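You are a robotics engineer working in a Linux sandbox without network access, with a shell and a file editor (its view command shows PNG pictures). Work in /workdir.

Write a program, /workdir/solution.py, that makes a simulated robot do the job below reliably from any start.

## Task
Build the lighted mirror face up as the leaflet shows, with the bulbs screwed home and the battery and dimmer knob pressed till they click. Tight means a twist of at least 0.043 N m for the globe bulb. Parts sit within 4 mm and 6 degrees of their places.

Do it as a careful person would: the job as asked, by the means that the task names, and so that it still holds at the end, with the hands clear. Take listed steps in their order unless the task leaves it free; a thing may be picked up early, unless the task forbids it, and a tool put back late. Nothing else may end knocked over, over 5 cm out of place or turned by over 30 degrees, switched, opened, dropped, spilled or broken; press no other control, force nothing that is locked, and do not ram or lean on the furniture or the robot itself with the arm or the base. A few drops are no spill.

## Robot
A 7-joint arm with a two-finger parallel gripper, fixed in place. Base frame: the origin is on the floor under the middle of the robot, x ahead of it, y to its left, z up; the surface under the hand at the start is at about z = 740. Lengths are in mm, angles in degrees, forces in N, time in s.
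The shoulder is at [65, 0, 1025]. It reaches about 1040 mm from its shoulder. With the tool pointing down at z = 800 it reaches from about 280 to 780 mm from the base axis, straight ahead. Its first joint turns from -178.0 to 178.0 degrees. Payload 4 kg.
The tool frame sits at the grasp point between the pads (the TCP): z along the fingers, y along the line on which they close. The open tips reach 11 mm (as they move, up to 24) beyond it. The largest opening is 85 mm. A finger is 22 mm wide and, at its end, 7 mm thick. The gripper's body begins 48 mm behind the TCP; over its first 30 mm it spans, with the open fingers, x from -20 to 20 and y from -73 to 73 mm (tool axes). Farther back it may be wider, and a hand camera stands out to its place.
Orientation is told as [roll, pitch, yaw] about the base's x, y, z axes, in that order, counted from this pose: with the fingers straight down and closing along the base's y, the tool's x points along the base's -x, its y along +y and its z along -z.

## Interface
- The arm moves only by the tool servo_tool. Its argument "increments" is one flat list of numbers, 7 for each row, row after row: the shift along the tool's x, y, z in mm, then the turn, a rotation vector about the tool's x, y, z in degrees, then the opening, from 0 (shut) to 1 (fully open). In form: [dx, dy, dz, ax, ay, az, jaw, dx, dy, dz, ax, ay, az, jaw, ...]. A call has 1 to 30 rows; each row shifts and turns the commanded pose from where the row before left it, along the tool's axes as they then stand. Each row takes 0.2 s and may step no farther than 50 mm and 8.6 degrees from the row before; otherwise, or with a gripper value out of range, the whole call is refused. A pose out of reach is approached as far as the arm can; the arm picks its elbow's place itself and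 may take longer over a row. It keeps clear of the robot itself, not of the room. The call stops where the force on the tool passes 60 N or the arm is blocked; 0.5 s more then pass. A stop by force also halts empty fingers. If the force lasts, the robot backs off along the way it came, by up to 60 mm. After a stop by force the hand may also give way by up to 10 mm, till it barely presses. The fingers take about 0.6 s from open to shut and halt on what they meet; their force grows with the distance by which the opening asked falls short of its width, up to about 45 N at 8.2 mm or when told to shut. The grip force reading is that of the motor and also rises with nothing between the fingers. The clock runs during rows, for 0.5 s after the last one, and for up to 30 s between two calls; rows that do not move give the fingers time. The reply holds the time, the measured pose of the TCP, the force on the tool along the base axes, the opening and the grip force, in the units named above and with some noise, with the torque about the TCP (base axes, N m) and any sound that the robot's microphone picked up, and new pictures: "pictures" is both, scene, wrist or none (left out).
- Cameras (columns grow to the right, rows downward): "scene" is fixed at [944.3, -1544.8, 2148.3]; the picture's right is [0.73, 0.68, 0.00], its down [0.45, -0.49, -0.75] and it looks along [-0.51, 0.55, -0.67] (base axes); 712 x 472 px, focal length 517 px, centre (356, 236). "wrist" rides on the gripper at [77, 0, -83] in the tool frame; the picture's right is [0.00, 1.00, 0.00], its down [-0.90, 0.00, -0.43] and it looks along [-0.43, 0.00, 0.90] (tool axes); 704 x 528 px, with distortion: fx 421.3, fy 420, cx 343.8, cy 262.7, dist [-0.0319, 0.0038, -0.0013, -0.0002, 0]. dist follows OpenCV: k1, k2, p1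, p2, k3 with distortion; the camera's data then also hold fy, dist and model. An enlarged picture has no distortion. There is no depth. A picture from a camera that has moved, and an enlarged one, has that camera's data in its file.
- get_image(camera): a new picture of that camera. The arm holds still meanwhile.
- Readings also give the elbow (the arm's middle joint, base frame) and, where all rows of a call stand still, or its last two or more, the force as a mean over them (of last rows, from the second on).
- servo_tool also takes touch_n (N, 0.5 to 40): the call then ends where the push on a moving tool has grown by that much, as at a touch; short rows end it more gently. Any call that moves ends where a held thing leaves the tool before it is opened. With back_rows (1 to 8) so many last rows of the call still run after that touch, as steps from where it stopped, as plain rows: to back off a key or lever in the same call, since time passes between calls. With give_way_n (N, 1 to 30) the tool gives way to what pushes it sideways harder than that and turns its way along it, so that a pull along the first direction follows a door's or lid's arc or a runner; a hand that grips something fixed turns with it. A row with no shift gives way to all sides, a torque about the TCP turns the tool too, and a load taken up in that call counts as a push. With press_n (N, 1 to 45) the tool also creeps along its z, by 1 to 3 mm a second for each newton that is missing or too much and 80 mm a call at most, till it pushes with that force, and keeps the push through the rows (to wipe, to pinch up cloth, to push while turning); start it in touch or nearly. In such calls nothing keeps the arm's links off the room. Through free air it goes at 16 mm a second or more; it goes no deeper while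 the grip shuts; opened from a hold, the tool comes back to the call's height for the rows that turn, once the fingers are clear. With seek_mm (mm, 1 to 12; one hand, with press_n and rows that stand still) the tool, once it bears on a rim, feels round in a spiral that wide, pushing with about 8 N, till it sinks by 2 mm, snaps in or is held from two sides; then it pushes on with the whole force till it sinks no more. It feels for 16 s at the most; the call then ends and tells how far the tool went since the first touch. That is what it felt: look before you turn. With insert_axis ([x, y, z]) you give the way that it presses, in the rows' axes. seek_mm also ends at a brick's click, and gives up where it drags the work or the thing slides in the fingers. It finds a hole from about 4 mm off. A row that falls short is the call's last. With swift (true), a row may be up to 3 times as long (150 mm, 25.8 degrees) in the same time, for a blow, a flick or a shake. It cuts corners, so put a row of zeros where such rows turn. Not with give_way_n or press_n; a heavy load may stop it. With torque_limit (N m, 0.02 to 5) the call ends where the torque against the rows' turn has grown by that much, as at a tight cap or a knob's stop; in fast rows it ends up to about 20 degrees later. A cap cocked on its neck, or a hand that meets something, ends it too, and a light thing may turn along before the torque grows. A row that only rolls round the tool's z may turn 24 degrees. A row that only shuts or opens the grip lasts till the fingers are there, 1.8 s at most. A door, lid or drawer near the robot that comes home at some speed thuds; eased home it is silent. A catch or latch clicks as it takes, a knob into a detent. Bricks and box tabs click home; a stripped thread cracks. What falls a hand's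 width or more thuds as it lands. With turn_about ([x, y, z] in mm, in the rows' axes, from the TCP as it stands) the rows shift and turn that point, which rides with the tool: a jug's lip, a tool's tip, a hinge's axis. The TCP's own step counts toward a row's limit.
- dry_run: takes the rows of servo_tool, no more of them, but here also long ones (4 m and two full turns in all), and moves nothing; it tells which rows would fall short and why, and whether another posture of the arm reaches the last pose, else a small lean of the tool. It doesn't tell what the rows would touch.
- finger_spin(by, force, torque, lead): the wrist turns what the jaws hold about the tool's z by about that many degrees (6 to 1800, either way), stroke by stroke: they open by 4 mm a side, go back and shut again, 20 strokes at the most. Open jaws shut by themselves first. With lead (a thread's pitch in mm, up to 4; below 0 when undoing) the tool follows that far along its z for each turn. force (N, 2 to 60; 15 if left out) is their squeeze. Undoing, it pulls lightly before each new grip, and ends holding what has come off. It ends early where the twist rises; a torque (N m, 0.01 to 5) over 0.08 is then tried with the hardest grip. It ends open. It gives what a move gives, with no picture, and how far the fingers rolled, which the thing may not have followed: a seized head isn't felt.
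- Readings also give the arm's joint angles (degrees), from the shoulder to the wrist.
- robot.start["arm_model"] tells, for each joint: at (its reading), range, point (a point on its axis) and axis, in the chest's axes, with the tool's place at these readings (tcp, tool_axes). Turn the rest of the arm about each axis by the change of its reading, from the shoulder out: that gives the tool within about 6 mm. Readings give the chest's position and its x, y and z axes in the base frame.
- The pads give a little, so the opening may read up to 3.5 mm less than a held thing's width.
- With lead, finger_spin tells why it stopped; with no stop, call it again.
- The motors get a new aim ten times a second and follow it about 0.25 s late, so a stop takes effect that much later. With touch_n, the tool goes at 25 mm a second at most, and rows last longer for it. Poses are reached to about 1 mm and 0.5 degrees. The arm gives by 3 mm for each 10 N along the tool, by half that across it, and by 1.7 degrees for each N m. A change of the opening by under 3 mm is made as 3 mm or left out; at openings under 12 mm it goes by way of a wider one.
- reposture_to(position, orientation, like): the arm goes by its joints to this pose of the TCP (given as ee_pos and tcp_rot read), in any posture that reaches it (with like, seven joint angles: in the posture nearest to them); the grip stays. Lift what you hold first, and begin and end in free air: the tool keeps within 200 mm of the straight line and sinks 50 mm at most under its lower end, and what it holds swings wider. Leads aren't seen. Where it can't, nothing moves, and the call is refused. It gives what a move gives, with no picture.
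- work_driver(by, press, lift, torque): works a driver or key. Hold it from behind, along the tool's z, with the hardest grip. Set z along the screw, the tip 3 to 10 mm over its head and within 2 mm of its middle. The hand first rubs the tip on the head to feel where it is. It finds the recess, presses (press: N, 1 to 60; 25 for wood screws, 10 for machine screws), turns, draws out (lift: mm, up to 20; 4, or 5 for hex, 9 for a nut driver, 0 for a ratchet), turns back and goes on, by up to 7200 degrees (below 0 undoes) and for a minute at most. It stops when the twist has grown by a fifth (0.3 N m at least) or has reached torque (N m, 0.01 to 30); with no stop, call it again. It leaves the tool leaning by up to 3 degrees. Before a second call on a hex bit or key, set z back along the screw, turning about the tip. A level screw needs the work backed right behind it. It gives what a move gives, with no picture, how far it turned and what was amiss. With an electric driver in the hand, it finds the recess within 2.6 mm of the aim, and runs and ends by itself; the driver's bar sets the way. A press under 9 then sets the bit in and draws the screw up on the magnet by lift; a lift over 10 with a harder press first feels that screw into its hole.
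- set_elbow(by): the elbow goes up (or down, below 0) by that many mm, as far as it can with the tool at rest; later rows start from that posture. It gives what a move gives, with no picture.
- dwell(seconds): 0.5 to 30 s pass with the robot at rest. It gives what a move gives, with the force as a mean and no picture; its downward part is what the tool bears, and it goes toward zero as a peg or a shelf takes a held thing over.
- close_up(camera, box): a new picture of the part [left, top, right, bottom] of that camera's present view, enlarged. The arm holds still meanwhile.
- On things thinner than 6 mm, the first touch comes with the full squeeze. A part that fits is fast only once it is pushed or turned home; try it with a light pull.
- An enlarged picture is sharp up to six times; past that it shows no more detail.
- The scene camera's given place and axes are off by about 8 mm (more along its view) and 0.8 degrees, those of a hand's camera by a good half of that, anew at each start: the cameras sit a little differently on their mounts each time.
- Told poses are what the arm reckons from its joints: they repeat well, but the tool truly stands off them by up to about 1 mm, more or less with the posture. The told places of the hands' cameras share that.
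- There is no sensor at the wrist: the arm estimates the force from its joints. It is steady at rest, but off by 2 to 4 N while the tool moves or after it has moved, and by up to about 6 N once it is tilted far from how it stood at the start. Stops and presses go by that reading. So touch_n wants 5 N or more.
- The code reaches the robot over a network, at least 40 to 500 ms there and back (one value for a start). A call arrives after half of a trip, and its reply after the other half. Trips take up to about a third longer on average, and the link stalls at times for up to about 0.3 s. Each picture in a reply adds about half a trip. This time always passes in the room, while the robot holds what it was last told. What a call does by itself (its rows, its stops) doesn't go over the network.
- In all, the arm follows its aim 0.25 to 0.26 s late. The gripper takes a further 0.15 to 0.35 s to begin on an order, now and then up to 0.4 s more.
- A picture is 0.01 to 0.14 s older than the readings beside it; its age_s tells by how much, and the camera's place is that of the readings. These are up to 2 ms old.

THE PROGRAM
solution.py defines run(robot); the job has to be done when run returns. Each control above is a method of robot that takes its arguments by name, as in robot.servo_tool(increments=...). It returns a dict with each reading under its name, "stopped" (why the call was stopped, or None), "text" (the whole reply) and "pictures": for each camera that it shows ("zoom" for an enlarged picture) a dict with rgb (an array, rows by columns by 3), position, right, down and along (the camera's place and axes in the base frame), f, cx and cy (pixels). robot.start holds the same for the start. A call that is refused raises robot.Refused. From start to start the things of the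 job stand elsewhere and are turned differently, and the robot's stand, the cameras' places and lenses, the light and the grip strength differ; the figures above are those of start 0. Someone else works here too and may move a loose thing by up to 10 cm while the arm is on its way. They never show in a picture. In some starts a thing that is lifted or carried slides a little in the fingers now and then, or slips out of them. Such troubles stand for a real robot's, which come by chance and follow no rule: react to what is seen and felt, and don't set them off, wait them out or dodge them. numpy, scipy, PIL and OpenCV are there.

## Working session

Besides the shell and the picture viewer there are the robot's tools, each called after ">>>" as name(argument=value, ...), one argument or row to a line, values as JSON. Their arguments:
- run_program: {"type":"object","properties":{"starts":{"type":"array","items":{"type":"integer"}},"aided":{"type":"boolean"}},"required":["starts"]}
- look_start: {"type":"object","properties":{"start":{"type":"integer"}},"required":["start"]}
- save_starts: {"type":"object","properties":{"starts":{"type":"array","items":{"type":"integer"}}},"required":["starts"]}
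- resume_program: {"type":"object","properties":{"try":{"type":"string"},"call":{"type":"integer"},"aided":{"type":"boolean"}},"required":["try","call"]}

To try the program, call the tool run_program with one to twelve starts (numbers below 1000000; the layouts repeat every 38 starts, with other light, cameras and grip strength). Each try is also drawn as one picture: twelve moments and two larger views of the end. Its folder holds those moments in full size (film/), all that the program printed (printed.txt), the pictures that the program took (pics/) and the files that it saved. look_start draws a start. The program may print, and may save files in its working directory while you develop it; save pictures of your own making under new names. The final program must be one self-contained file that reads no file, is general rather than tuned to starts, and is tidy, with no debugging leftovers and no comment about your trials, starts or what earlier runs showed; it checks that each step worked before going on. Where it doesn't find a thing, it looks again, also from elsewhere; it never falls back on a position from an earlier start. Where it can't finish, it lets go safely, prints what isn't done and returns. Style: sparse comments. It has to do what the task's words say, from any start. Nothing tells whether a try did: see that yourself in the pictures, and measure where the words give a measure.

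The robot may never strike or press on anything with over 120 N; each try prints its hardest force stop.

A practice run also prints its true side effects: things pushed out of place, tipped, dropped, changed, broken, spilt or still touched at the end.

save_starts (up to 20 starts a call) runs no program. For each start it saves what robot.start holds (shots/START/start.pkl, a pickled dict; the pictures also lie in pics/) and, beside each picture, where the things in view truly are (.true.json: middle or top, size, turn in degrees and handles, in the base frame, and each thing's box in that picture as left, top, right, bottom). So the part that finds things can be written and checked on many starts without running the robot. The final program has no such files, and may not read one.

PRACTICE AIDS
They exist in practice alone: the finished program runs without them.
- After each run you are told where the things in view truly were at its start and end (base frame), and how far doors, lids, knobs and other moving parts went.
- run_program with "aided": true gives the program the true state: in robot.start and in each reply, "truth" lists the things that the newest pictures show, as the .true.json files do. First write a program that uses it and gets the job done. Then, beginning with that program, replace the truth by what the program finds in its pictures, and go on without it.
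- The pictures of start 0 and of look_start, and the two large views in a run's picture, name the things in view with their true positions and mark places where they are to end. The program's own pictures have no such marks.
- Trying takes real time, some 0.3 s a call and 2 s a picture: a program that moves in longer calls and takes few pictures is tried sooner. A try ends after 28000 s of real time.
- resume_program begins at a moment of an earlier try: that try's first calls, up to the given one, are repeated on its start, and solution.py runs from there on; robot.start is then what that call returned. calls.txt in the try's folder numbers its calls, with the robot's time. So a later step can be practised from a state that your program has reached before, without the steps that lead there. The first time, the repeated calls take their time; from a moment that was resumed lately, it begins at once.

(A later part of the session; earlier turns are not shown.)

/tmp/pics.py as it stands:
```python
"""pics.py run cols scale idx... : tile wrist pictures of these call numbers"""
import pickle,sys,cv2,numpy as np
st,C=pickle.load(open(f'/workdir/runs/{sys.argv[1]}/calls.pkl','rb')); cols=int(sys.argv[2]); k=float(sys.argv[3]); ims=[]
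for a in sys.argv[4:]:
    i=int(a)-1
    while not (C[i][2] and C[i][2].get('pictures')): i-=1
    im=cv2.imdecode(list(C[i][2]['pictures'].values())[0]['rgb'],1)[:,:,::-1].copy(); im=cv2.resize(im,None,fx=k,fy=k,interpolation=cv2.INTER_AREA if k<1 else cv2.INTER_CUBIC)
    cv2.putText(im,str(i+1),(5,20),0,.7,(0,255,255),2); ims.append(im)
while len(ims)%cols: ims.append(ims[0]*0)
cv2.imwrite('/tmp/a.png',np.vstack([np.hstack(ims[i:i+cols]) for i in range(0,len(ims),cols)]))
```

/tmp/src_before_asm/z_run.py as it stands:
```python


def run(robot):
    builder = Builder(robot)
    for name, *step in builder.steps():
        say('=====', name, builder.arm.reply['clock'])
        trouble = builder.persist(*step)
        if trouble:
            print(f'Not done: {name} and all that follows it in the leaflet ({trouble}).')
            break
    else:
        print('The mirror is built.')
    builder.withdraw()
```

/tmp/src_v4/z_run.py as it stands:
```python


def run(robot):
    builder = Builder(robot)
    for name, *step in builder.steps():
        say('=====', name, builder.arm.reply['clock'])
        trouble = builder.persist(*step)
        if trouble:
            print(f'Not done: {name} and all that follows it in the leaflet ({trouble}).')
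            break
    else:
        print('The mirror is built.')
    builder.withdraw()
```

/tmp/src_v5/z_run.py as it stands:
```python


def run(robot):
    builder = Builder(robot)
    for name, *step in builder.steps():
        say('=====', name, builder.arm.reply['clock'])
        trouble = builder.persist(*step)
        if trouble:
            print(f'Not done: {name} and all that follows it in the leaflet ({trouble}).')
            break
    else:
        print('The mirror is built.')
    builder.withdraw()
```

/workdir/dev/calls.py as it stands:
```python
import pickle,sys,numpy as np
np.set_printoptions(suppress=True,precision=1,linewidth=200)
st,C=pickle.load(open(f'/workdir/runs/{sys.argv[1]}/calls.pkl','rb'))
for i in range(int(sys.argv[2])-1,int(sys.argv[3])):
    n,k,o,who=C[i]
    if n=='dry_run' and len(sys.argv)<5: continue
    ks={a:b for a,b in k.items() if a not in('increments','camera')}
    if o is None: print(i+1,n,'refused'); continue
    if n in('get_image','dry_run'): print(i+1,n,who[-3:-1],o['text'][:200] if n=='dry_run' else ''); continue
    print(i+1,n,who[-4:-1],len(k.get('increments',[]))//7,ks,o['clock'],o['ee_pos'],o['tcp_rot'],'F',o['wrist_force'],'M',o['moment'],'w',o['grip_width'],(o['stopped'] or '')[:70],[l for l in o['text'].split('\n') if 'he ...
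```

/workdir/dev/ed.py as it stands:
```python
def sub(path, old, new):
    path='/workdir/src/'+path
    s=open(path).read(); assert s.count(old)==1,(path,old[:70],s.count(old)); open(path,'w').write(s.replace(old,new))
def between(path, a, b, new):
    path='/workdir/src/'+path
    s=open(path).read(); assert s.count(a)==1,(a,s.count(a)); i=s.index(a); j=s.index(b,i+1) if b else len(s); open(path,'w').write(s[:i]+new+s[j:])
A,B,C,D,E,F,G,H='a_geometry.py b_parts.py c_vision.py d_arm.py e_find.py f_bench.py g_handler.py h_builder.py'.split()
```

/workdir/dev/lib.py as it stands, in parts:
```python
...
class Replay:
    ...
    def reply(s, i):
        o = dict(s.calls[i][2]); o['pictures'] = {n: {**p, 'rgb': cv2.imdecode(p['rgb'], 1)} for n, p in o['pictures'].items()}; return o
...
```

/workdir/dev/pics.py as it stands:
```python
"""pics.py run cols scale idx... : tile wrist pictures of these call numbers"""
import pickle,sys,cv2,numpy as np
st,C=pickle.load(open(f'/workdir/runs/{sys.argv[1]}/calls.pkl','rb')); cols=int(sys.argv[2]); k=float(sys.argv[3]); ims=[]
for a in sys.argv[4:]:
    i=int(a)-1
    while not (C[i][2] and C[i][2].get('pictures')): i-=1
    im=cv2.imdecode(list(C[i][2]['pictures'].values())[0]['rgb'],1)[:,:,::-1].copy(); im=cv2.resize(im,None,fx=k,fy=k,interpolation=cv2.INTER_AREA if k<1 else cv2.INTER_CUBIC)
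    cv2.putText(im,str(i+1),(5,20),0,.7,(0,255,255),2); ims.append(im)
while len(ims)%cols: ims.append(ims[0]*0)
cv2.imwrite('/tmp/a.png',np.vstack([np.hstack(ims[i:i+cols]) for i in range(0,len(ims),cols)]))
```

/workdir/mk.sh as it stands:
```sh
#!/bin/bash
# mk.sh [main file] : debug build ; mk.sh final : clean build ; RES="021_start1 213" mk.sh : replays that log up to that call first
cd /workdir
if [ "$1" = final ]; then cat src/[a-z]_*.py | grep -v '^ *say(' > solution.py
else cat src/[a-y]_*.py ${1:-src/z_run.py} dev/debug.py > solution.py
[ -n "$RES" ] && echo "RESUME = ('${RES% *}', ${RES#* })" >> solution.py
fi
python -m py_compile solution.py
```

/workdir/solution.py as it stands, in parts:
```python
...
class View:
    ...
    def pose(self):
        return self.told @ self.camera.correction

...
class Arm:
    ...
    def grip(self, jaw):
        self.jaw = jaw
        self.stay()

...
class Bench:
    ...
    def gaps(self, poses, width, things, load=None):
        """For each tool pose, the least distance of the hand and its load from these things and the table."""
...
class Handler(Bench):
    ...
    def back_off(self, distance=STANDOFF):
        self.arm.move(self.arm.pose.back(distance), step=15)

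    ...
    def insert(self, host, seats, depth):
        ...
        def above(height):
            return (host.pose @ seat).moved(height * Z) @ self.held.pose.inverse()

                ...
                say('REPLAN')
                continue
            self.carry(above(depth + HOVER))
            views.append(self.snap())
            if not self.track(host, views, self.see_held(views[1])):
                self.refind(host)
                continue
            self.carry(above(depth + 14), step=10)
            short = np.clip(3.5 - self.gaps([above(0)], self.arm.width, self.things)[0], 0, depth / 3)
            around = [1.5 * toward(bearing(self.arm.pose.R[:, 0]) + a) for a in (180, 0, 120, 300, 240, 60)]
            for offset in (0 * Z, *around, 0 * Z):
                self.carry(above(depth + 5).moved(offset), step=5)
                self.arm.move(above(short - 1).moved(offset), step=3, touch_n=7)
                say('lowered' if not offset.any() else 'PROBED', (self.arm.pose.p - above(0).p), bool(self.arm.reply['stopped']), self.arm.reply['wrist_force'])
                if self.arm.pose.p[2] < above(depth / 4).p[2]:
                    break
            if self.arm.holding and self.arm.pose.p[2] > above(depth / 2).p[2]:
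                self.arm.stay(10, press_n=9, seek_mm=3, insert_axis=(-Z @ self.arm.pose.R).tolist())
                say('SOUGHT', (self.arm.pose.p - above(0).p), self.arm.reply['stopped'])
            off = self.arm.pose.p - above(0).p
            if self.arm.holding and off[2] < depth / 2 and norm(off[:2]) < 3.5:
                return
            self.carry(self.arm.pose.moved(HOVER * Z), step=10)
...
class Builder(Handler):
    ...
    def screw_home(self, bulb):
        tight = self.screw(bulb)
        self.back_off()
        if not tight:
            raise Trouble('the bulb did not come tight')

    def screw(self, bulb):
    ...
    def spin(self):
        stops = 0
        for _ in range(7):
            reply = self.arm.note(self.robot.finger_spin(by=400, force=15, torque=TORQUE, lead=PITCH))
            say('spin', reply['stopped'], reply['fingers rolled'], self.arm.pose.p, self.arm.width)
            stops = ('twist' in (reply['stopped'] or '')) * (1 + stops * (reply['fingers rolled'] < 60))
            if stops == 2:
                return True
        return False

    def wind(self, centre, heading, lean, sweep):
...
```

```bash
cd /workdir; awk -F'[][]' '($2>=148 && $2<=222)' runs/037_start97/log.txt | grep -v "level\|track\|firm" | cut -c1-190; python dev/calls.py 037_start97 196 201 | cut -c1-260;  awk -F'[][]' '($2>=36 && $2<=50)' runs/037_start97/log.txt | cut -c1-190;  awk -F'[][]' '($2>=218 && $2<=240)' runs/037_start93/log.txt | grep -v "level\|track\|firm" | cut -c1-190
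```

```text
[150] pick ring@[ 147 -203    6] t1/10 err[-1.6 -1.7 -3.7] 0.56 moved [-0.51 -1.02 -2.94] lean 12.0 jaw 50 roll -33.3 ease 45.04
[153] gripped 34.0 [-0.41  0.   19.02]
[157] in hand ring@[-70   7 113] t9/10 err[ 1.3 -0.5  0.4] [0.74 0.52] change [ 2.7   0.57 -1.21] [ 1.44 -9.44  0.11]
[158] REPLAN
[158] TROUBLE install Trouble('no way to put the ring in its place') 
[162] in hand ring@[ 230 -182   84] t0/1 err[ 0.6 -0.2 -1. ] [0.81 0.73] change [-0.1  -0.03  0.06] [ 0.55 -0.21  0.  ]
[172] inspected ring@[ 190 -140   12] t0/0 err[ 1.4 -1.3 -1.2]
[175] pick ring@[ 246 -168   12] t0/0 err[ 0.8  0.2 -0.6] 0.76 moved [0.87 1.03 0.34] lean 12.0 jaw 50 roll 83.6 ease 78.46
[178] gripped 34.8 [ 0.26  0.   20.16]
[182] in hand ring@[-68   5 111] t2/0 err[ 1.1 -0.3 -0.1] [0.72 0.63] change [0.24 0.49 0.04] [-0.24 -1.56 -0.01]
[185] in hand ring@[-105   67  102] t0/2 err[ 1.6 -0.6  0. ] [0.69 0.61] change [-0.14 -0.04  0.08] [-0.14 -0.42  0.  ]
[188] lowered [-0.35  0.08  1.04] False [-0.3, 2.0, -0.6]
[191] in seat ring@[-105   68   56] t0/0 err[ 1.3 -0.7  0.2] 0.81 0.81 [0.34 0.25 0.3 ]
[191] ===== ring 2 236.3
[194] pick ring@[ 338 -156   12] t0/0 err[ 0.  -0.3 -1.3] 0.81 moved [ 0.44  0.55 -0.57] lean 12.0 jaw 50 roll -87.21 ease 79.13
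[197] gripped 34.0 [ 0.66  0.   20.72]
[200] STOPPED stopped in row 5: the held thing left the tool; the commanded pose is now the measured one
[200] HEARD ['heard: thud']
[200] TROUBLE install Trouble('stopped in row 5: the held thing left the tool; the commanded pose is now the measured one') 
[204] found ring@[ 233 -135   11] t0/0 err[-0.2 -1.3 -2.2]
[207] pick ring@[ 190 -140   12] t0/0 err[ 1.  -0.6 -0.6] 0.78 moved [-0.38  0.63  0.61] lean 12.0 jaw 50 roll 91.28 ease 76.52
[210] gripped 34.8 [-0.53  0.   19.47]
[214] in hand ring@[-123  -70  112] t1/0 err[ 1.  -0.4  0.1] [0.73 0.65] change [0.73 0.46 0.07] [-0.17 -0.4  -0.01]
[217] in hand ring@[-104   -1  104] t1/1 err[ 1.1 -0.6 -0.1] [0.69 0.61] change [ 0.13  0.01 -0.32] [-0.51 -1.22 -0.  ]
[220] lowered [0.15 0.43 1.08] False [-0.2, 1.2, 0.8]
196 servo_tool ['pick', 'grasp', 'move'] 6 {'touch_n': 8} 244.5 [452.5, 265.0, 771.9] [-0.1, 11.7, 134.6] F [0.2, 1.4, -0.1] M [-0.31, 0.35, -0.16] w 50.4  [] 
197 servo_tool ['grasp', 'grip', 'stay'] 1 {} 246.2 [452.3, 264.9, 771.9] [-0.2, 11.7, 134.6] F [0.3, 1.4, -0.1] M [-0.32, 0.35, -0.18] w 34.0  [] 
198 servo_tool ['carry', 'follow', 'move'] 4 {} 247.6 [453.0, 264.6, 817.3] [-0.2, 11.7, 134.6] F [-0.5, 0.5, -0.3] M [-0.26, 0.13, -0.09] w 34.0  [] 
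200 servo_tool ['carry', 'follow', 'move'] 14 {} 249.1 [369.5, 388.1, 884.9] [0.2, 9.7, 158.6] F [1.0, 1.2, 0.0] M [-0.23, 0.38, -0.16] w 27.1 stopped in row 5: the held thing left the tool; the commanded pose is  ['heard: thud'] 
201 servo_tool ['persist', 'recover', 'move'] 3 {} 250.2 [368.9, 388.5, 915.6] [0.1, 9.6, 158.6] F [1.1, 1.5, -0.7] M [-0.22, 0.46, -0.17] w 27.1  [] 
[36] tray 0.33 [254.13  38.91  21.11] [1.06 0.8  0.45]
[42] tray 0.35 [255.42  38.76  20.57] [ 0.27 -0.17  0.37]
[48] TROUBLE explore Trouble('the tray was not found') 
[220] pick ring@[ 336 -159   13] t0/0 err[ 1.3 -0.3 -0.6] 0.77 moved [ 0.31 -0.63  0.35] lean 0.0 jaw 50 roll -56.17 ease 70.95
[223] gripped 34.3 [ 0.38  0.   20.09]
[226] STOPPED stopped in row 4: the held thing left the tool; the commanded pose is now the measured one
[226] TROUBLE install Trouble('stopped in row 4: the held thing left the tool; the commanded pose is now the measured one') 
[230] found ring@[ 294 -136   13] t0/0 err[ 1.4 -0.2 -0.5]
[233] pick ring@[ 294 -137   12] t0/0 err[ 1.7 -0.6 -0.8] 0.75 moved [ 0.28 -0.46 -0.32] lean 0.0 jaw 50 roll -62.61 ease 69.78
[236] gripped 34.0 [-0.06  0.   19.69]
[240] in hand ring@[ 49 -15 125] t1/1 err[ 1.4 -0.4 -0.3] [0.76 0.68] change [ 1.51  0.42 -0.01] [-0.27 -0.25 -0.  ]
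```

```bash
cd /workdir; grep -v level runs/037_start97/log.txt | head -14 | cut -c1-170; grep -h "\] tray" runs/03[4567]*/log.txt | awk '{print $3}' | sort -n | head -12 | tr '\n' ' '; echo; grep -h "\] leaflet" runs/03[4567]*/log.txt | awk '{print $3}' | sort -n | head -8 | tr '\n' ' '; echo;  grep -h "\] pane 0" runs/03[4567]*/log.txt | awk '{print $3}' | sort -n | head -8 | tr '\n' ' '; echo; grep -h "calibrated" runs/03[4567]*/log.txt | awk '{print $3}' | sort -n | head -8 | tr '\n' ' '; echo; awk -F'[][]' '($2>=388 && $2<=420)' runs/037_start107/log.txt | grep -v "level\|track\|firm" | cut -c1-190;  python dev/pics.py 037_start97 3 0.55 24 27 30 33 39 42
```

```text
[0] ===== finding the kit 0.0
[3] housing [329.25 615.01 795.41] -45.07
[15] calibrated 0.73 [330.16 611.88 786.  ] [3.47 0.79 9.53] [-0.28 -0.22  1.03]
[36] tray 0.33 [254.13  38.91  21.11] [1.06 0.8  0.45]
[42] tray 0.35 [255.42  38.76  20.57] [ 0.27 -0.17  0.37]
[48] TROUBLE explore Trouble('the tray was not found') 
[52] housing [330.75 611.35 786.82] -46.07
[64] calibrated 0.71 [330.13 611.74 785.95] [ 3.11  1.1  10.08] [-0.25 -0.05  0.4 ]
[85] tray 0.47 [254.22  36.33  20.68] [0.34 0.85 0.4 ]
[85] leaflet 0.83 [-81.33 159.83  -1.7 ] [ 1.51 -6.29 -3.03]
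[85] pane 0.75 [-294.75  -26.63   33.12] [-0.32  0.08  0.29]
[85] found battery@[ -20 -173   16] t0/0 err[ 0.2 -1.1  2.3] yaw-0.1
[85] found bulb@[415  39  23] t61/67 err[-1.3 -2.4 -3.2] bulb@[ 400 -143   25] t65/67 err[-1.5 -2.  -0.1] bulb@[248 144  18] t70/67 err[ 0.4 -0.3 -1. ] bulb@[254  72  42]
[85] found ring@[ 246 -170   12] t0/0 err[-0.  -0.8 -0.9] ring@[ 338 -156   12] t0/0 err[-0.4 -0.9 -0.7] ring@[ 111 -141   13] t0/0 err[-0.3 -1.  -0.2] ring@[362 -77  12]
0.27 0.28 0.33 0.35 0.47 0.53 0.53 0.54 0.54 0.54 0.55 0.55 
0.72 0.75 0.75 0.78 0.79 0.79 0.79 0.8 
0.72 0.75 0.75 0.77 0.78 0.78 0.79 0.81 
0.65 0.66 0.67 0.67 0.67 0.68 0.7 0.7 
[388] lowered [ 0.35  0.5  -0.23] False [-0.6, 1.4, 1.4]
[391] in seat bulb@[106   0  99] t0/0 err[ 0.8 -0.9  1.8] 0.95 0.95 [0.07 0.24 8.77]
[395] spin None 400.0 [367.5 360.4 846.7] 54.5
[396] spin None 400.0 [367.7 360.6 844.3] 54.5
[397] STOPPED the arm has no room for the strokes
[397] spin the arm has no room for the strokes 133.0 [367.3 360.7 843.8] 37.3
[398] STOPPED the arm has no room for the strokes
[398] spin the arm has no room for the strokes 2.0 [367.4 360.7 844.3] 37.3
[399] STOPPED the arm has no room for the strokes
[399] spin the arm has no room for the strokes 2.0 [367.4 360.7 844.8] 37.3
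[400] STOPPED the arm has no room for the strokes
[400] spin the arm has no room for the strokes 2.0 [367.1 360.5 845. ] 37.3
[401] STOPPED the arm has no room for the strokes
[401] spin the arm has no room for the strokes 2.0 [367.2 360.5 845.4] 37.3
[402] TROUBLE fit_bulb Trouble('the bulb did not come tight') 
[406] in seat bulb@[106  -2  92] t0/0 err[-0.  -0.9  1.5] 0.95 0.95 [ 0.17 -1.03  1.5 ]
[410] spin the twist at the wrist rose to the torque asked for 123.0 [368.2 359.9 840.4] 54.5
[411] spin the twist at the wrist rose to the torque asked for 2.0 [368.2 359.9 840.7] 54.5
[413] in seat bulb@[105  -2  90] t0/0 err[-0.2 -0.8  1.3] 0.95 0.95 [ 0.05 -1.09  0.22]
[413] ===== bulb 5 1194.5
[416] in seat ring@[-104  -67   57] t1/0 err[ 0.2 -0.9  0.8] 0.93 0.93 [0.53 0.57 1.15]
[416] shift bulb@[372  86  25] t101/100 err[ 0.1 -0.7  0.2]
```

View /tmp/a.png

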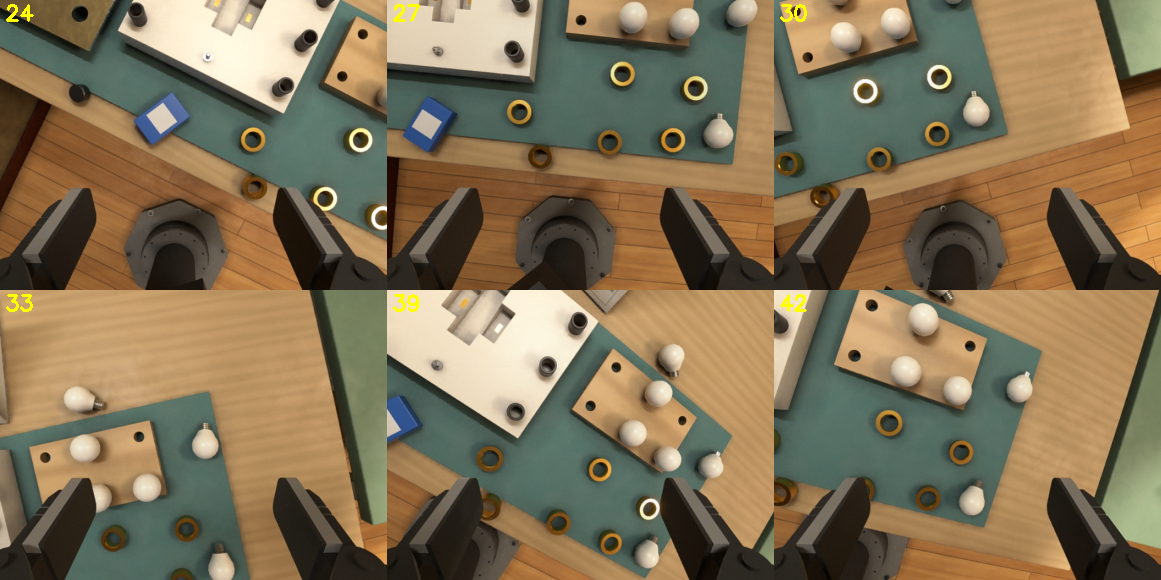

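```bash
cd /workdir; python - <<'EOF'
exec(open('/workdir/dev/ed.py').read())
sub(G,"short = np.clip(3.5 - self.gaps(","short = np.clip(5 - self.gaps(")
sub(G,"if self.arm.pose.p[2] < above(depth / 4).p[2]:","if self.arm.pose.p[2] < above(short + depth / 4).p[2]:")
sub(H,"""        tight = self.screw(bulb)
        self.back_off()
""","""        tight = self.screw(bulb)
        if self.arm.width < self.arm.jaw - 5:
            self.arm.grip(self.arm.jaw)
        self.back_off()
""")
sub(H,"""            if stops == 2:
                return True
        return False
""","""            if stops == 2 or reply['stopped'] and not stops:
                break
        return stops == 2
""")
EOF
grep -h "\] spin" runs/03[4567]*/log.txt | sed 's/^\[[0-9]*\] //; s/ [0-9.]* \[.*//' | sort | uniq -c
./mk.sh final; python -m pyflakes solution.py 2>&1 | head; python -m pycodestyle --max-line-length=130 solution.py 2>&1 | head -20; awk 'length>125' solution.py | wc -l; wc -l solution.py; grep -n "say\|told(" solution.py; grep -n "#" solution.py
```

```text
    458 spin None
      5 spin the arm has no room for the strokes
    458 spin the twist at the wrist rose to the torque asked for
python3.13: No module named pyflakes
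python3.13: No module named pycodestyle
13
1698 solution.py
457:    `shift` and `spin` say how far it is likely to be off, along and about its own axes.
18:# ---------------------------------------------------------------- geometry (mm, degrees)
90:# A curve is an array of (point, tangent) pairs.
180:# ---------------------------------------------------------------- the parts of the kit
197:# Flat parts have their origin in the middle of their top, small parts in their middle, the bulb in its globe's.
210:# In the tray's frame: the mat, the pane's rails, and the space beyond the end of the bench.
299:# ---------------------------------------------------------------- seeing
502:# ---------------------------------------------------------------- the arm
591:# ---------------------------------------------------------------- finding things
772:# ---------------------------------------------------------------- moving and looking about the bench
1003:# ---------------------------------------------------------------- picking up and putting down
1005:# Width between the pads, and how far the TCP stays behind the part's origin.
1298:# ---------------------------------------------------------------- building the mirror
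```

```bash
cd /workdir && ls && cat mk.sh && wc -l solution.py src/*.py && ls runs | tail -5
```

```text
__pycache__
data
dev
mk.sh
pics
runs
sheet.py
shots
solution.py
src
start0
summ.py
tile.py
#!/bin/bash
# mk.sh [main file] : debug build ; mk.sh final : clean build ; RES="021_start1 213" mk.sh : replays that log up to that call first
cd /workdir
if [ "$1" = final ]; then cat src/[a-z]_*.py | grep -v '^ *say(' > solution.py
else cat src/[a-y]_*.py ${1:-src/z_run.py} dev/debug.py > solution.py
[ -n "$RES" ] && echo "RESUME = ('${RES% *}', ${RES#* })" >> solution.py
fi
python -m py_compile solution.py
  1698 solution.py
   178 src/a_geometry.py
   119 src/b_parts.py
   203 src/c_vision.py
    89 src/d_arm.py
   182 src/e_find.py
   237 src/f_bench.py
   306 src/g_handler.py
   407 src/h_builder.py
    13 src/z_run.py
  3432 total
037_start113
037_start92
037_start93
037_start95
037_start97
```

```bash
cd /workdir && sed -n 1,520p solution.py
```

```text
"""Builds the lighted mirror: battery, pane, trim rings, bulbs and dimmer knob, in the leaflet's order."""
from functools import cached_property
from itertools import combinations, islice, product

import cv2
import numpy as np
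from scipy.ndimage import map_coordinates
from scipy.optimize import least_squares
from scipy.spatial.transform import Rotation

X, Y, Z = np.eye(3)


class Trouble(Exception):
    pass


# ---------------------------------------------------------------- geometry (mm, degrees)

def norm(v):
    return np.linalg.norm(v, axis=-1)


def unit(v):
    return v / np.maximum(norm(v), 1e-9)[..., None]


def wrap(degrees):
    return (degrees + 180) % 360 - 180


def angle(a, b):
    return np.degrees(np.arctan2(norm(np.cross(a, b)), np.dot(a, b)))


def bearing(v):
    return np.degrees(np.arctan2(v[1], v[0]))


def toward(degrees):
    return np.array([np.cos(np.radians(degrees)), np.sin(np.radians(degrees)), 0])


def turn(vector):
    return Rotation.from_rotvec(vector, degrees=True).as_matrix()


def turn_of(R):
    return Rotation.from_matrix(R).as_rotvec(degrees=True)


def swing(a, b):
    """The shortest turn that takes direction a to b."""
    return unit(np.cross(a, b) + 1e-7 * X) * angle(a, b)


def hand(heading, lean=0, way=0):
    """Tool axes with the camera on the side `heading` and the fingers leaning toward `way`."""
    return turn(lean * np.cross(toward(way), Z)) @ turn(heading * Z) @ np.diag([1, -1, -1])


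def heading_and_tilt(R):
    tilt = swing(-Z, R[:, 2])
    return bearing(turn(-tilt) @ R[:, 0]), tilt


class Pose:
    def __init__(self, p=(0, 0, 0), R=np.eye(3)):
        self.p, self.R = np.array(p, float), R

    def __call__(self, points):
        return np.asarray(points) @ self.R.T + self.p

    def __matmul__(self, other):
        return Pose(self(other.p), self.R @ other.R)

    def local(self, points):
        return (points - self.p) @ self.R

    def inverse(self):
        return Pose(-self.p @ self.R, self.R.T)

    def moved(self, shift):
        return Pose(self.p + shift, self.R)

    def back(self, distance):
        return self.moved(-distance * self.R[:, 2])


# A curve is an array of (point, tangent) pairs.

def circle(r, at, count=32):
    t = np.arange(count) * 2 * np.pi / count
    out = np.c_[np.cos(t), np.sin(t), 0 * t]
    return np.stack([r * out + at, np.cross(Z, out)], 1)


def line(a, b, count):
    points = np.linspace(a, b, count + 2)[1:-1]
    return np.stack([points, np.tile(unit(np.subtract(b, a)), (count, 1))], 1)


def polygon(corners, z, step):
    ends = np.c_[corners, np.full(len(corners), z)].astype(float)
    return np.concatenate([line(a, b, max(2, int(norm(b - a) / step))) for a, b in zip(ends, np.roll(ends, 1, 0))])


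def rectangle(x0, x1, y0, y1, z, step):
    return polygon([(x0, y0), (x1, y0), (x1, y1), (x0, y1)], z, step)


NO_CURVE = np.zeros((0, 2, 3))


class Box:
    def __init__(self, x0, x1, y0, y1, z0, z1):
        self.middle = np.array([x1 + x0, y1 + y0, z1 + z0]) / 2
        self.half = np.array([x1 - x0, y1 - y0, z1 - z0]) / 2

    def distance(self, q):
        d = np.abs(q - self.middle) - self.half
        return norm(np.maximum(d, 0)) + np.minimum(d.max(-1), 0)

    def silhouette(self, eye):
        return NO_CURVE


class Hollowed(Box):
    def __init__(self, body, *holes):
        self.body, self.holes = body, holes

    def distance(self, q):
        return np.max([self.body.distance(q), *[-hole.distance(q) for hole in self.holes]], axis=0)


class Ball:
    def __init__(self, r, at=(0, 0, 0)):
        self.r, self.at = r, np.array(at)

    def distance(self, q):
        return norm(q - self.at) - self.r

    def silhouette(self, eye):
        k = self.r / norm(eye - self.at)
        return circle(self.r * np.sqrt(1 - k * k), self.r * k * Z, 48) @ turn(swing(Z, eye - self.at)).T + [self.at, 0 * Z]


class Cone:
    """A cut cone or cylinder along z, hollow if it has a bore."""

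    def __init__(self, r0, z0, r1, z1, bore=0, at=(0, 0)):
        self.r0, self.z0, self.r1, self.z1, self.bore, self.at = r0, z0, r1, z1, bore, np.array([*at, 0])
        self.outward, self.upward = unit(np.array([z1 - z0, r0 - r1]))

    def distance(self, q):
        r, z = norm((q - self.at)[..., :2]), q[..., 2]
        side = (r - self.r0) * self.outward + (z - self.z0) * self.upward
        if self.bore:
            side = np.maximum(side, self.bore - r)
        cap = np.maximum(self.z0 - z, z - self.z1)
        return np.hypot(np.maximum(side, 0), np.maximum(cap, 0)) + np.minimum(np.maximum(side, cap), 0)

    def silhouette(self, eye):
        eye = eye - self.at
        cosine = (self.r0 - self.upward / self.outward * (eye[2] - self.z0)) / max(norm(eye[:2]), 1e-6)
        if abs(cosine) > 0.95 or angle(eye, Z) < 12:
            return NO_CURVE
        ways = [toward(bearing(eye) + side * np.degrees(np.arccos(cosine))) for side in (1, -1)]
        count = int((self.z1 - self.z0) / 3) + 1
        return np.concatenate([line(self.at + self.r0 * w + self.z0 * Z, self.at + self.r1 * w + self.z1 * Z, count)
                               for w in ways])


class Thread(Cone):
    """Too shiny to show a steady outline."""

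    def silhouette(self, eye):
        return NO_CURVE

# ---------------------------------------------------------------- the parts of the kit

class Shape:
    def __init__(self, name, size, solids, edges, spheres=()):
        self.name, self.size, self.solids = name, size, solids
        self.edges = np.concatenate([NO_CURVE, *edges])
        self.spheres = np.array([(*p, 0) for p in self.edges[::3, 0]] + list(spheres))


SOCKETS = [(x, y) for x in (-105, 105) for y in (68, 0, -68)]
SOCKET_TOP, GLOBE_HOME, PANE_THICKNESS = 22, 44, 3
SHAFT, POCKET = (0, -74), (0, 10)
POCKET_RIM = np.add(POCKET, [(36, 23.5), (15, 23.5), (15, 43), (-15, 43), (-15, 23.5), (-36, 23.5),
                             (-36, -23.5), (-15, -23.5), (-15, -43), (15, -43), (15, -23.5), (36, -23.5)])
TRAY_HOLES = [(x, y, 0) for x in (-70, 0, 70) for y in (-35, 35)]


# Flat parts have their origin in the middle of their top, small parts in their middle, the bulb in its globe's.
HOUSING = Shape('housing', 170,
                [Hollowed(Box(-125, 125, -95, 95, -40, 0), Box(-36, 36, -13.5, 33.5, -18, 9), Box(-15, 15, -33, 53, -18, 9)),
                 Cone(6, 0, 6, 3, at=SHAFT), Cone(3, 3, 3, 10.4, at=SHAFT), Cone(3, 10.4, 1.8, 12.4, at=SHAFT),
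                 *[Cone(10.5, 0, 10.5, SOCKET_TOP, at=s) for s in SOCKETS]],
                [rectangle(-125, 125, -95, 95, 0, 14), polygon(POCKET_RIM, 0, 7),
                 circle(6, (*SHAFT, 3), 12), circle(1.8, (*SHAFT, 12.4), 6),
                 *[circle(r, (*s, z), 16) for s in SOCKETS for r, z in ((10.5, 0), (10.1, 21.9), (7.85, 22.2))]])
PANE = Shape('pane', 180, [Box(-140, 140, -110, 110, -PANE_THICKNESS, 0)],
             [rectangle(-140, 140, -110, 110, 0, 10), circle(7.4, (*SHAFT, 0), 12),
              *[circle(11.5, (*s, 0), 20) for s in SOCKETS]])
TRAY = Shape('tray', 110, [Box(-90, 90, -55, 55, -15, 0)],
             [rectangle(-90, 90, -55, 55, 0, 10), *[circle(7.75, h, 12) for h in TRAY_HOLES]])
# In the tray's frame: the mat, the pane's rails, and the space beyond the end of the bench.
BOARD = Shape('board', 2000, [Box(-695, 185, -220, 80, -21, -15), Box(-627, -475, -117, -9, -15, 9),
                              Box(-999, -860, -999, 999, -99, 999)], [])
LEAFLET = Shape('leaflet', 400, [Box(-212, 212, 0, 305, -6, 0), Box(-165, 165, 0, 305, -200, 0)],
                [rectangle(-212, 212, 0, 305, 0, 10)])
BATTERY = Shape('battery', 45, [Box(-35, 35, -22.5, 22.5, -8, 8)],
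                [rectangle(-34.6, 34.6, -22.1, 22.1, 7.6, 4), rectangle(-15.3, 15.3, -17.3, 17.3, 8.1, 3)])
RING = Shape('ring', 20, [Cone(17.5, -7, 17.5, 7, bore=12)],
             [circle(r, z * Z) for r in (17.5, 12) for z in (7, -7)])
KNOB = Shape('knob', 16, [Cone(12.9, -8, 12.9, 6.8), Cone(12.9, 6.8, 11.7, 8)],
             [circle(12.9, 6.8 * Z), circle(12.9, -7 * Z), circle(11.7, 8 * Z, 16)])
BULB = Shape('bulb', 36, [Ball(18.8), Cone(10.2, -21.8, 15.8, -10.5), Thread(6.6, -35, 6.6, -21.8)],
             [circle(10.1, -21.8 * Z)], [(0, 0, 0, 19), (0, 0, -25, 6.6), (0, 0, -29.5, 6.6)])
GLOBE = Shape('globe', 20, BULB.solids[:1], [])
SOCKET = Shape('socket', 25, [Cone(10.5, 0, 10.5, SOCKET_TOP)], [circle(10.5, 0 * Z), circle(10.5, 21 * Z)])
KIT = {BATTERY: 1, BULB: 6, RING: 6, KNOB: 1}


class Thing:
    def __init__(self, shape, pose):
        self.shape, self.pose = shape, pose

    def distance(self, points):
        q = self.pose.local(points)
        return np.min([solid.distance(q) for solid in self.shape.solids], axis=0)

    def gap(self, other):
        return (other.distance(self.pose(self.shape.spheres[:, :3])) - self.shape.spheres[:, 3]).min()

    def outline(self, eye, others=()):
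        """Its edges and silhouettes that show from `eye`, in its own frame."""
        curve = np.concatenate([self.shape.edges, *[s.silhouette(self.pose.local(eye)) for s in self.shape.solids]])
        points = self.pose(curve[:, 0])
        rays = unit(eye - points)
        blockers = [self, *[t for t in others if t is not self and t.may_hide(self, eye)]]
        travelled, hidden = np.full(len(points), 0.8), np.zeros(len(points), bool)
        for _ in range(22):
            gap = np.min([t.distance(points + rays * travelled[:, None]) for t in blockers], axis=0)
            hidden |= gap < -0.2
            travelled = np.minimum(travelled + np.maximum(gap, 1.2), norm(eye - points))
        return curve[~hidden]

    def may_hide(self, other, eye):
        way = np.linspace(other.pose.p, eye, 12)
        return self.distance(way).min() < other.shape.size + 15


class Assembly(Thing):
    """A host and parts that are built onto it, as one rigid thing."""

    def __init__(self, host, parts):
        super().__init__(host.shape, host.pose)
        self.members = [Thing(t.shape, host.pose.inverse() @ t.pose) for t in [host, *parts]]

    def outline(self, eye, others=()):
        eye, back = self.pose.local(eye), self.pose.inverse()
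        others = [*self.members, *[Thing(t.shape, back @ t.pose) for t in others]]
        return np.concatenate([t.outline(eye, others) @ t.pose.R.T + [t.pose.p, 0 * Z] for t in self.members])


def fingertip(width):
    """How far the fingertips reach beyond the TCP at this opening."""
    return np.sqrt(57.5 ** 2 - (width / 2 - 5.5) ** 2) - 33


def finger(width, side):
    """Spheres (x, y, z, r) that fill one finger with its linkage."""
    y, tip = width / 2, fingertip(width)
    swung = np.radians(39 - 46 * width / 85)
    knuckle = np.array([30.6 + 31.7 * np.cos(swung), -83.5 + 31.7 * np.sin(swung)])
    joint = np.array([y + 25.5, tip - 51])
    spheres = [(x, y + dy, tip - dz, 1.5) for x in (-9.5, -3, 3, 9.5) for dy in (1.5, 6) for dz in (1.5, 7, 13, 20, 28)]
    spheres += [(x, y + dy, tip - dz, r) for x in (-6, 6) for dy, dz, r in ((7, 24, 5), (9, 33, 7), (16, 43, 8))]
    spheres += [(x, *yz, 8) for x in (-6, 6) for yz in np.linspace(joint, knuckle, 4)]
    spheres += [(x, *yz, 8) for x in (-12, 12) for yz in np.linspace((y + 7.5, tip - 44), (13, -77), 4)]
    return np.array(spheres) * (1, side, 1, 1)


WRIST = np.array([(0, y, -72, 22) for y in (-20, 0, 20)] + [(0, 0, -z, 46) for z in range(112, 340, 28)]
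                 + [(79, 0, -90, 22), (55, 0, -112, 16)] + [(55, y, -185, 24) for y in (-30, 0, 30)], float)


def gripper(width):
    return np.concatenate([finger(width, 1), finger(width, -1), WRIST])


HAND = Shape('hand', 340, [], [], gripper(22))


# ---------------------------------------------------------------- seeing

def camera_pose(picture):
    axes = np.array([picture['right'], picture['down'], picture['along']], float).T
    return Pose(picture['position'], Rotation.from_matrix(axes).as_matrix())


class Camera:
    """The wrist camera's told place on the tool, and the correction found for it."""

    def __init__(self, mount):
        self.mount, self.correction, self.doubt = mount, Pose(), 5


class View:
    def __init__(self, picture, camera, width):
        self.camera, self.width, self.told = camera, width, camera_pose(picture)
        self.tool = self.told @ camera.mount.inverse()
        self.rgb = picture['rgb']
        self.focal = np.array([picture['f'], picture.get('fy', picture['f'])])
        self.centre = np.array([picture['cx'], picture['cy']]) - 0.5
        self.lens = np.array(picture.get('dist', np.zeros(5)), float)
        self.mask_fingers(camera.doubt)

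    @property
    def pose(self):
        return self.told @ self.camera.correction

    def project(self, points, pose=None):
        q = (pose or self.pose).local(points)
        depth = np.maximum(q[..., 2], 1)
        x, y = np.clip(q[..., 0] / depth, -2, 2), np.clip(q[..., 1] / depth, -2, 2)
        k1, k2, p1, p2, k3 = self.lens
        r = x * x + y * y
        g = 1 + r * (k1 + r * (k2 + r * k3)) + 2 * (p1 * y + p2 * x)
        return np.stack([x * g + p2 * r, y * g + p1 * r], -1) * self.focal + self.centre

    def cast(self, pixels, z):
        """Where these pixels' rays meet the level z."""
        flat = cv2.undistortPoints(((pixels - self.centre) / self.focal).reshape(-1, 1, 2), np.eye(3), self.lens)[:, 0]
        rays = np.c_[flat, np.ones(len(flat))] @ self.pose.R.T
        return self.pose.p + rays * (z - self.pose.p[2]) / np.minimum(rays[:, 2:], -1e-3)

    def frames(self, point, margin=0):
        uv = self.project(point)
        return (uv > -margin).all() and (uv < np.add(self.rgb.shape[1::-1], margin)).all()

    def scale(self, point):
        return self.focal[0] / max(self.pose.local(point)[2], 50)

    def mask_fingers(self, margin):
        mask = np.zeros(self.rgb.shape[:2], np.uint8)
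        mask[3:-3, 3:-3] = 1
        corners = np.array(list(product((-1, 1), repeat=3)))
        for side in (1, -1):
            spheres = finger(self.width, side)
            for part in (spheres[:44], spheres[42:46], spheres[44:][spheres[44:, 2] > -50]):
                points = (part[:, None, :3] + corners * (part[:, 3, None, None] + margin)).reshape(-1, 3)
                cv2.fillConvexPoly(mask, cv2.convexHull(self.project(self.tool(points)).astype(np.int32)), 0)
        self.clear = mask.astype(bool)

    def pixel(self, uv):
        rows, columns = self.rgb.shape[:2]
        return np.clip(uv[..., 1] + 0.5, 0, rows - 1).astype(int), np.clip(uv[..., 0] + 0.5, 0, columns - 1).astype(int)

    def colours(self, points):
        pixels = self.pixel(self.project(points))
        return self.rgb[pixels][self.clear[pixels]].astype(float)

    def slopes(self, blur):
        """Colour gradients along x and y, relative to the brightness nearby."""
        image = cv2.GaussianBlur(self.rgb.astype(np.float32), (0, 0), blur)
        level = cv2.GaussianBlur(image.mean(2), (0, 0), 3)[..., None] + 50
        return [cv2.Sobel(image, -1, dx, 1 - dx) * (blur / 8) / level for dx in (1, 0)]

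    @cached_property
    def sharp(self):
        return np.dstack(self.slopes(0.8)).astype(np.float16)

    @cached_property
    def grain(self):
        """Per pixel, the edge direction doubled, as a complex number that is small where there is no clear edge."""
        gx, gy = self.slopes(1.1)
        xx, yy, xy = (gx * gx).sum(2), (gy * gy).sum(2), (gx * gy).sum(2)
        field = np.dstack([xx - yy, 2 * xy]) / (xx + yy + 0.025 ** 2)[..., None]
        return cv2.GaussianBlur(field, (0, 0), 0.8).view(np.complex64)[..., 0] * self.clear

    def trace(self, pose, curve):
        """Pixels and normals of a curve."""
        uv = self.project(pose(curve[:, 0]))
        along = unit(self.project(pose(curve[:, 0] + 0.05 * curve[:, 1])) - uv)
        return uv, along[:, ::-1] * (1, -1)

    def edges(self, uv, normals, reach):
        """Along each normal the likeliest edge within about `reach` pixels: its offset and its clearness, 0 to 1."""
        steps = np.arange(-np.ceil(2 * reach + 1), np.ceil(2 * reach + 1.1), 0.5)
        spots = uv[:, None] + normals[:, None] * steps[:, None]
        corner = np.floor(spots)
        share, g = spots - corner, 0
        for offset in product((0, 1), repeat=2):
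            g = g + self.sharp[self.pixel(corner + offset)] * np.prod(np.where(offset, share, 1 - share), -1)[..., None]
        nx, ny = normals.T[:, :, None, None]
        across, along = norm(g[..., :3] * nx + g[..., 3:] * ny), norm(g[..., :3] * ny - g[..., 3:] * nx)
        a, b, c = across[:, :-2], across[:, 1:-1], across[:, 2:]
        strength = np.maximum(b - 1.5 * along[:, 1:-1], 0) * ((b >= a) & (b > c))
        clearness = strength ** 2 / (strength ** 2 + 0.02 ** 2)
        offsets = steps[1:-1] + 0.25 * (a - c) / np.minimum(a - 2 * b + c, -1e-9)
        best = np.arange(len(uv)), (clearness * strength ** 0.25 * np.exp(-0.5 * (steps[1:-1] / reach) ** 2)).argmax(1)
        return np.clip(offsets[best], -99, 99), clearness[best]


def shown(thing, view, others=()):
    curve = thing.outline(view.pose.p, others)
    return curve[view.clear[view.pixel(view.project(thing.pose(curve[:, 0])))]]


def scan(thing, views, shifts, others=()):
    """How well the thing's outline meets the views' edges after each of these small shifts, up to 1."""
    total, seen, most = 0, 0, 1
    for view in views:
        curve = thing.outline(view.pose.p, others)
        uv, normals = view.trace(thing.pose, curve)
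        drift = np.array([view.trace(thing.pose.moved(axis), curve)[0] - uv for axis in (X, Y, Z)], np.float32)
        pixels = view.pixel(np.tensordot(shifts.astype(np.float32), drift, 1) + uv.astype(np.float32))
        total = total + (view.grain[pixels] @ np.conj((normals @ [1, 1j]) ** 2).astype(np.complex64)).real
        seen, most = seen + view.clear[pixels].sum(1), max(most, len(curve))
    return total / np.maximum(seen, 0.7 * most)


def sightings(shape, view, places, floor):
    """The spots, best first, within 30 mm of these poses where the shape's outline scores above `floor`."""
    found = []
    for place in places:
        if view.frames(place.p, 30 * view.scale(place.p)):
            shifts = grid(31, np.clip(2.4 / view.scale(place.p), 1, 2))
            scores = scan(Thing(shape, place), [view], shifts @ place.R.T)
            found += [(scores[i], place.moved(place.R @ shifts[i])) for i in np.argsort(-scores)[:60] if scores[i] > floor]
    kept = []
    for score, pose in sorted(found, key=lambda f: -f[0]):
        if all(norm(pose.p - other.p) > 14 for _, other in kept):
            kept.append((score, pose))
    return kept


def grid(reach, step):
    ticks = np.arange(-(reach // step), reach // step + 1) * step
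    return np.array(list(product(ticks, ticks, [0])), float)


def matches(thing, view, curve, reach):
    uv, normals = view.trace(thing.pose, curve)
    offsets, clearness = view.edges(uv, normals, reach)
    return uv + normals * offsets[:, None], normals, clearness


def fit(thing, views, shift, spin, others=(), reach=2.5, free_camera=False):
    """Pull the thing's outline onto the edges within about `reach` mm.

    `shift` and `spin` say how far it is likely to be off, along and about its own axes.
    """
    start, camera = thing.pose, views[0].camera
    spread = np.r_[np.broadcast_to(shift, 3), np.broadcast_to(spin, 3), [5, 5, 5, 1, 1, 1] * free_camera]
    x = np.zeros(len(spread))

    def settle(x):
        d = x * spread
        thing.pose = start @ Pose(d[:3], turn(d[3:6]))
        if free_camera:
            camera.correction = Pose(d[6:9], turn(d[9:]))

    def misses(x):
        settle(x)
        return np.concatenate([((view.project(thing.pose(curve[:, 0])) - spots) * normals).sum(1) * weights
                               for view, curve, spots, normals, weights in pairs] + [0.5 * x])

    for stage, share in enumerate((1, 0.7, 0.5, 0.3, 0.2, 0.15)):
        if stage in (0, 3):
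            curves = [shown(thing, view, others) for view in views]
        pairs = []
        for view, curve in zip(views, curves):
            pixels = max(reach * share * view.scale(thing.pose.p), 1.2)
            spots, normals, clearness = matches(thing, view, curve, pixels)
            miss = ((view.project(thing.pose(curve[:, 0])) - spots) * normals).sum(1)
            pairs.append((view, curve, spots, normals, np.sqrt(clearness / (1 + (1.5 * miss / pixels) ** 2))))
        x = least_squares(misses, x, max_nfev=3).x
        settle(x)
    return agreement(thing, views, others)


def support(thing, views, others=(), slack=0.25):
    """For each visible point of the thing's outline, how well it lies on an edge, 0 to 1."""
    shares = []
    for view in views:
        pixels = 0.6 + slack * view.scale(thing.pose.p)
        offsets, clearness = view.edges(*view.trace(thing.pose, shown(thing, view, others)), pixels)
        shares.append(clearness * np.exp(-0.5 * (offsets / pixels) ** 2))
    return np.concatenate(shares)


def agreement(thing, views, others=(), slack=0.25):
    shares = support(thing, views, others, slack)
    return shares.sum() / max(len(shares), 30)

# ---------------------------------------------------------------- the arm

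SHOULDER = np.array([60, 0, 1025])
UPPER_ARM, FOREARM, WRIST_TO_TCP = 421, 314, 309.5


def roll(pose):
    """About what the last joint reads at this pose."""
    return wrap(heading_and_tilt(pose.R)[0] - bearing(pose.back(WRIST_TO_TCP).p - SHOULDER))


def ease(pose):
    """How far the pose is from the limits of reach and wrist bend, in about degrees; below 0 it is beyond them."""
    span = pose.back(WRIST_TO_TCP).p - SHOULDER
    length = norm(span)
    room = min(UPPER_ARM + FOREARM - 2 - length, length - 285) / 2
    if room < 0:
        return room
    bend = np.degrees(np.arccos((FOREARM ** 2 + length ** 2 - UPPER_ARM ** 2) / (2 * FOREARM * length)))
```

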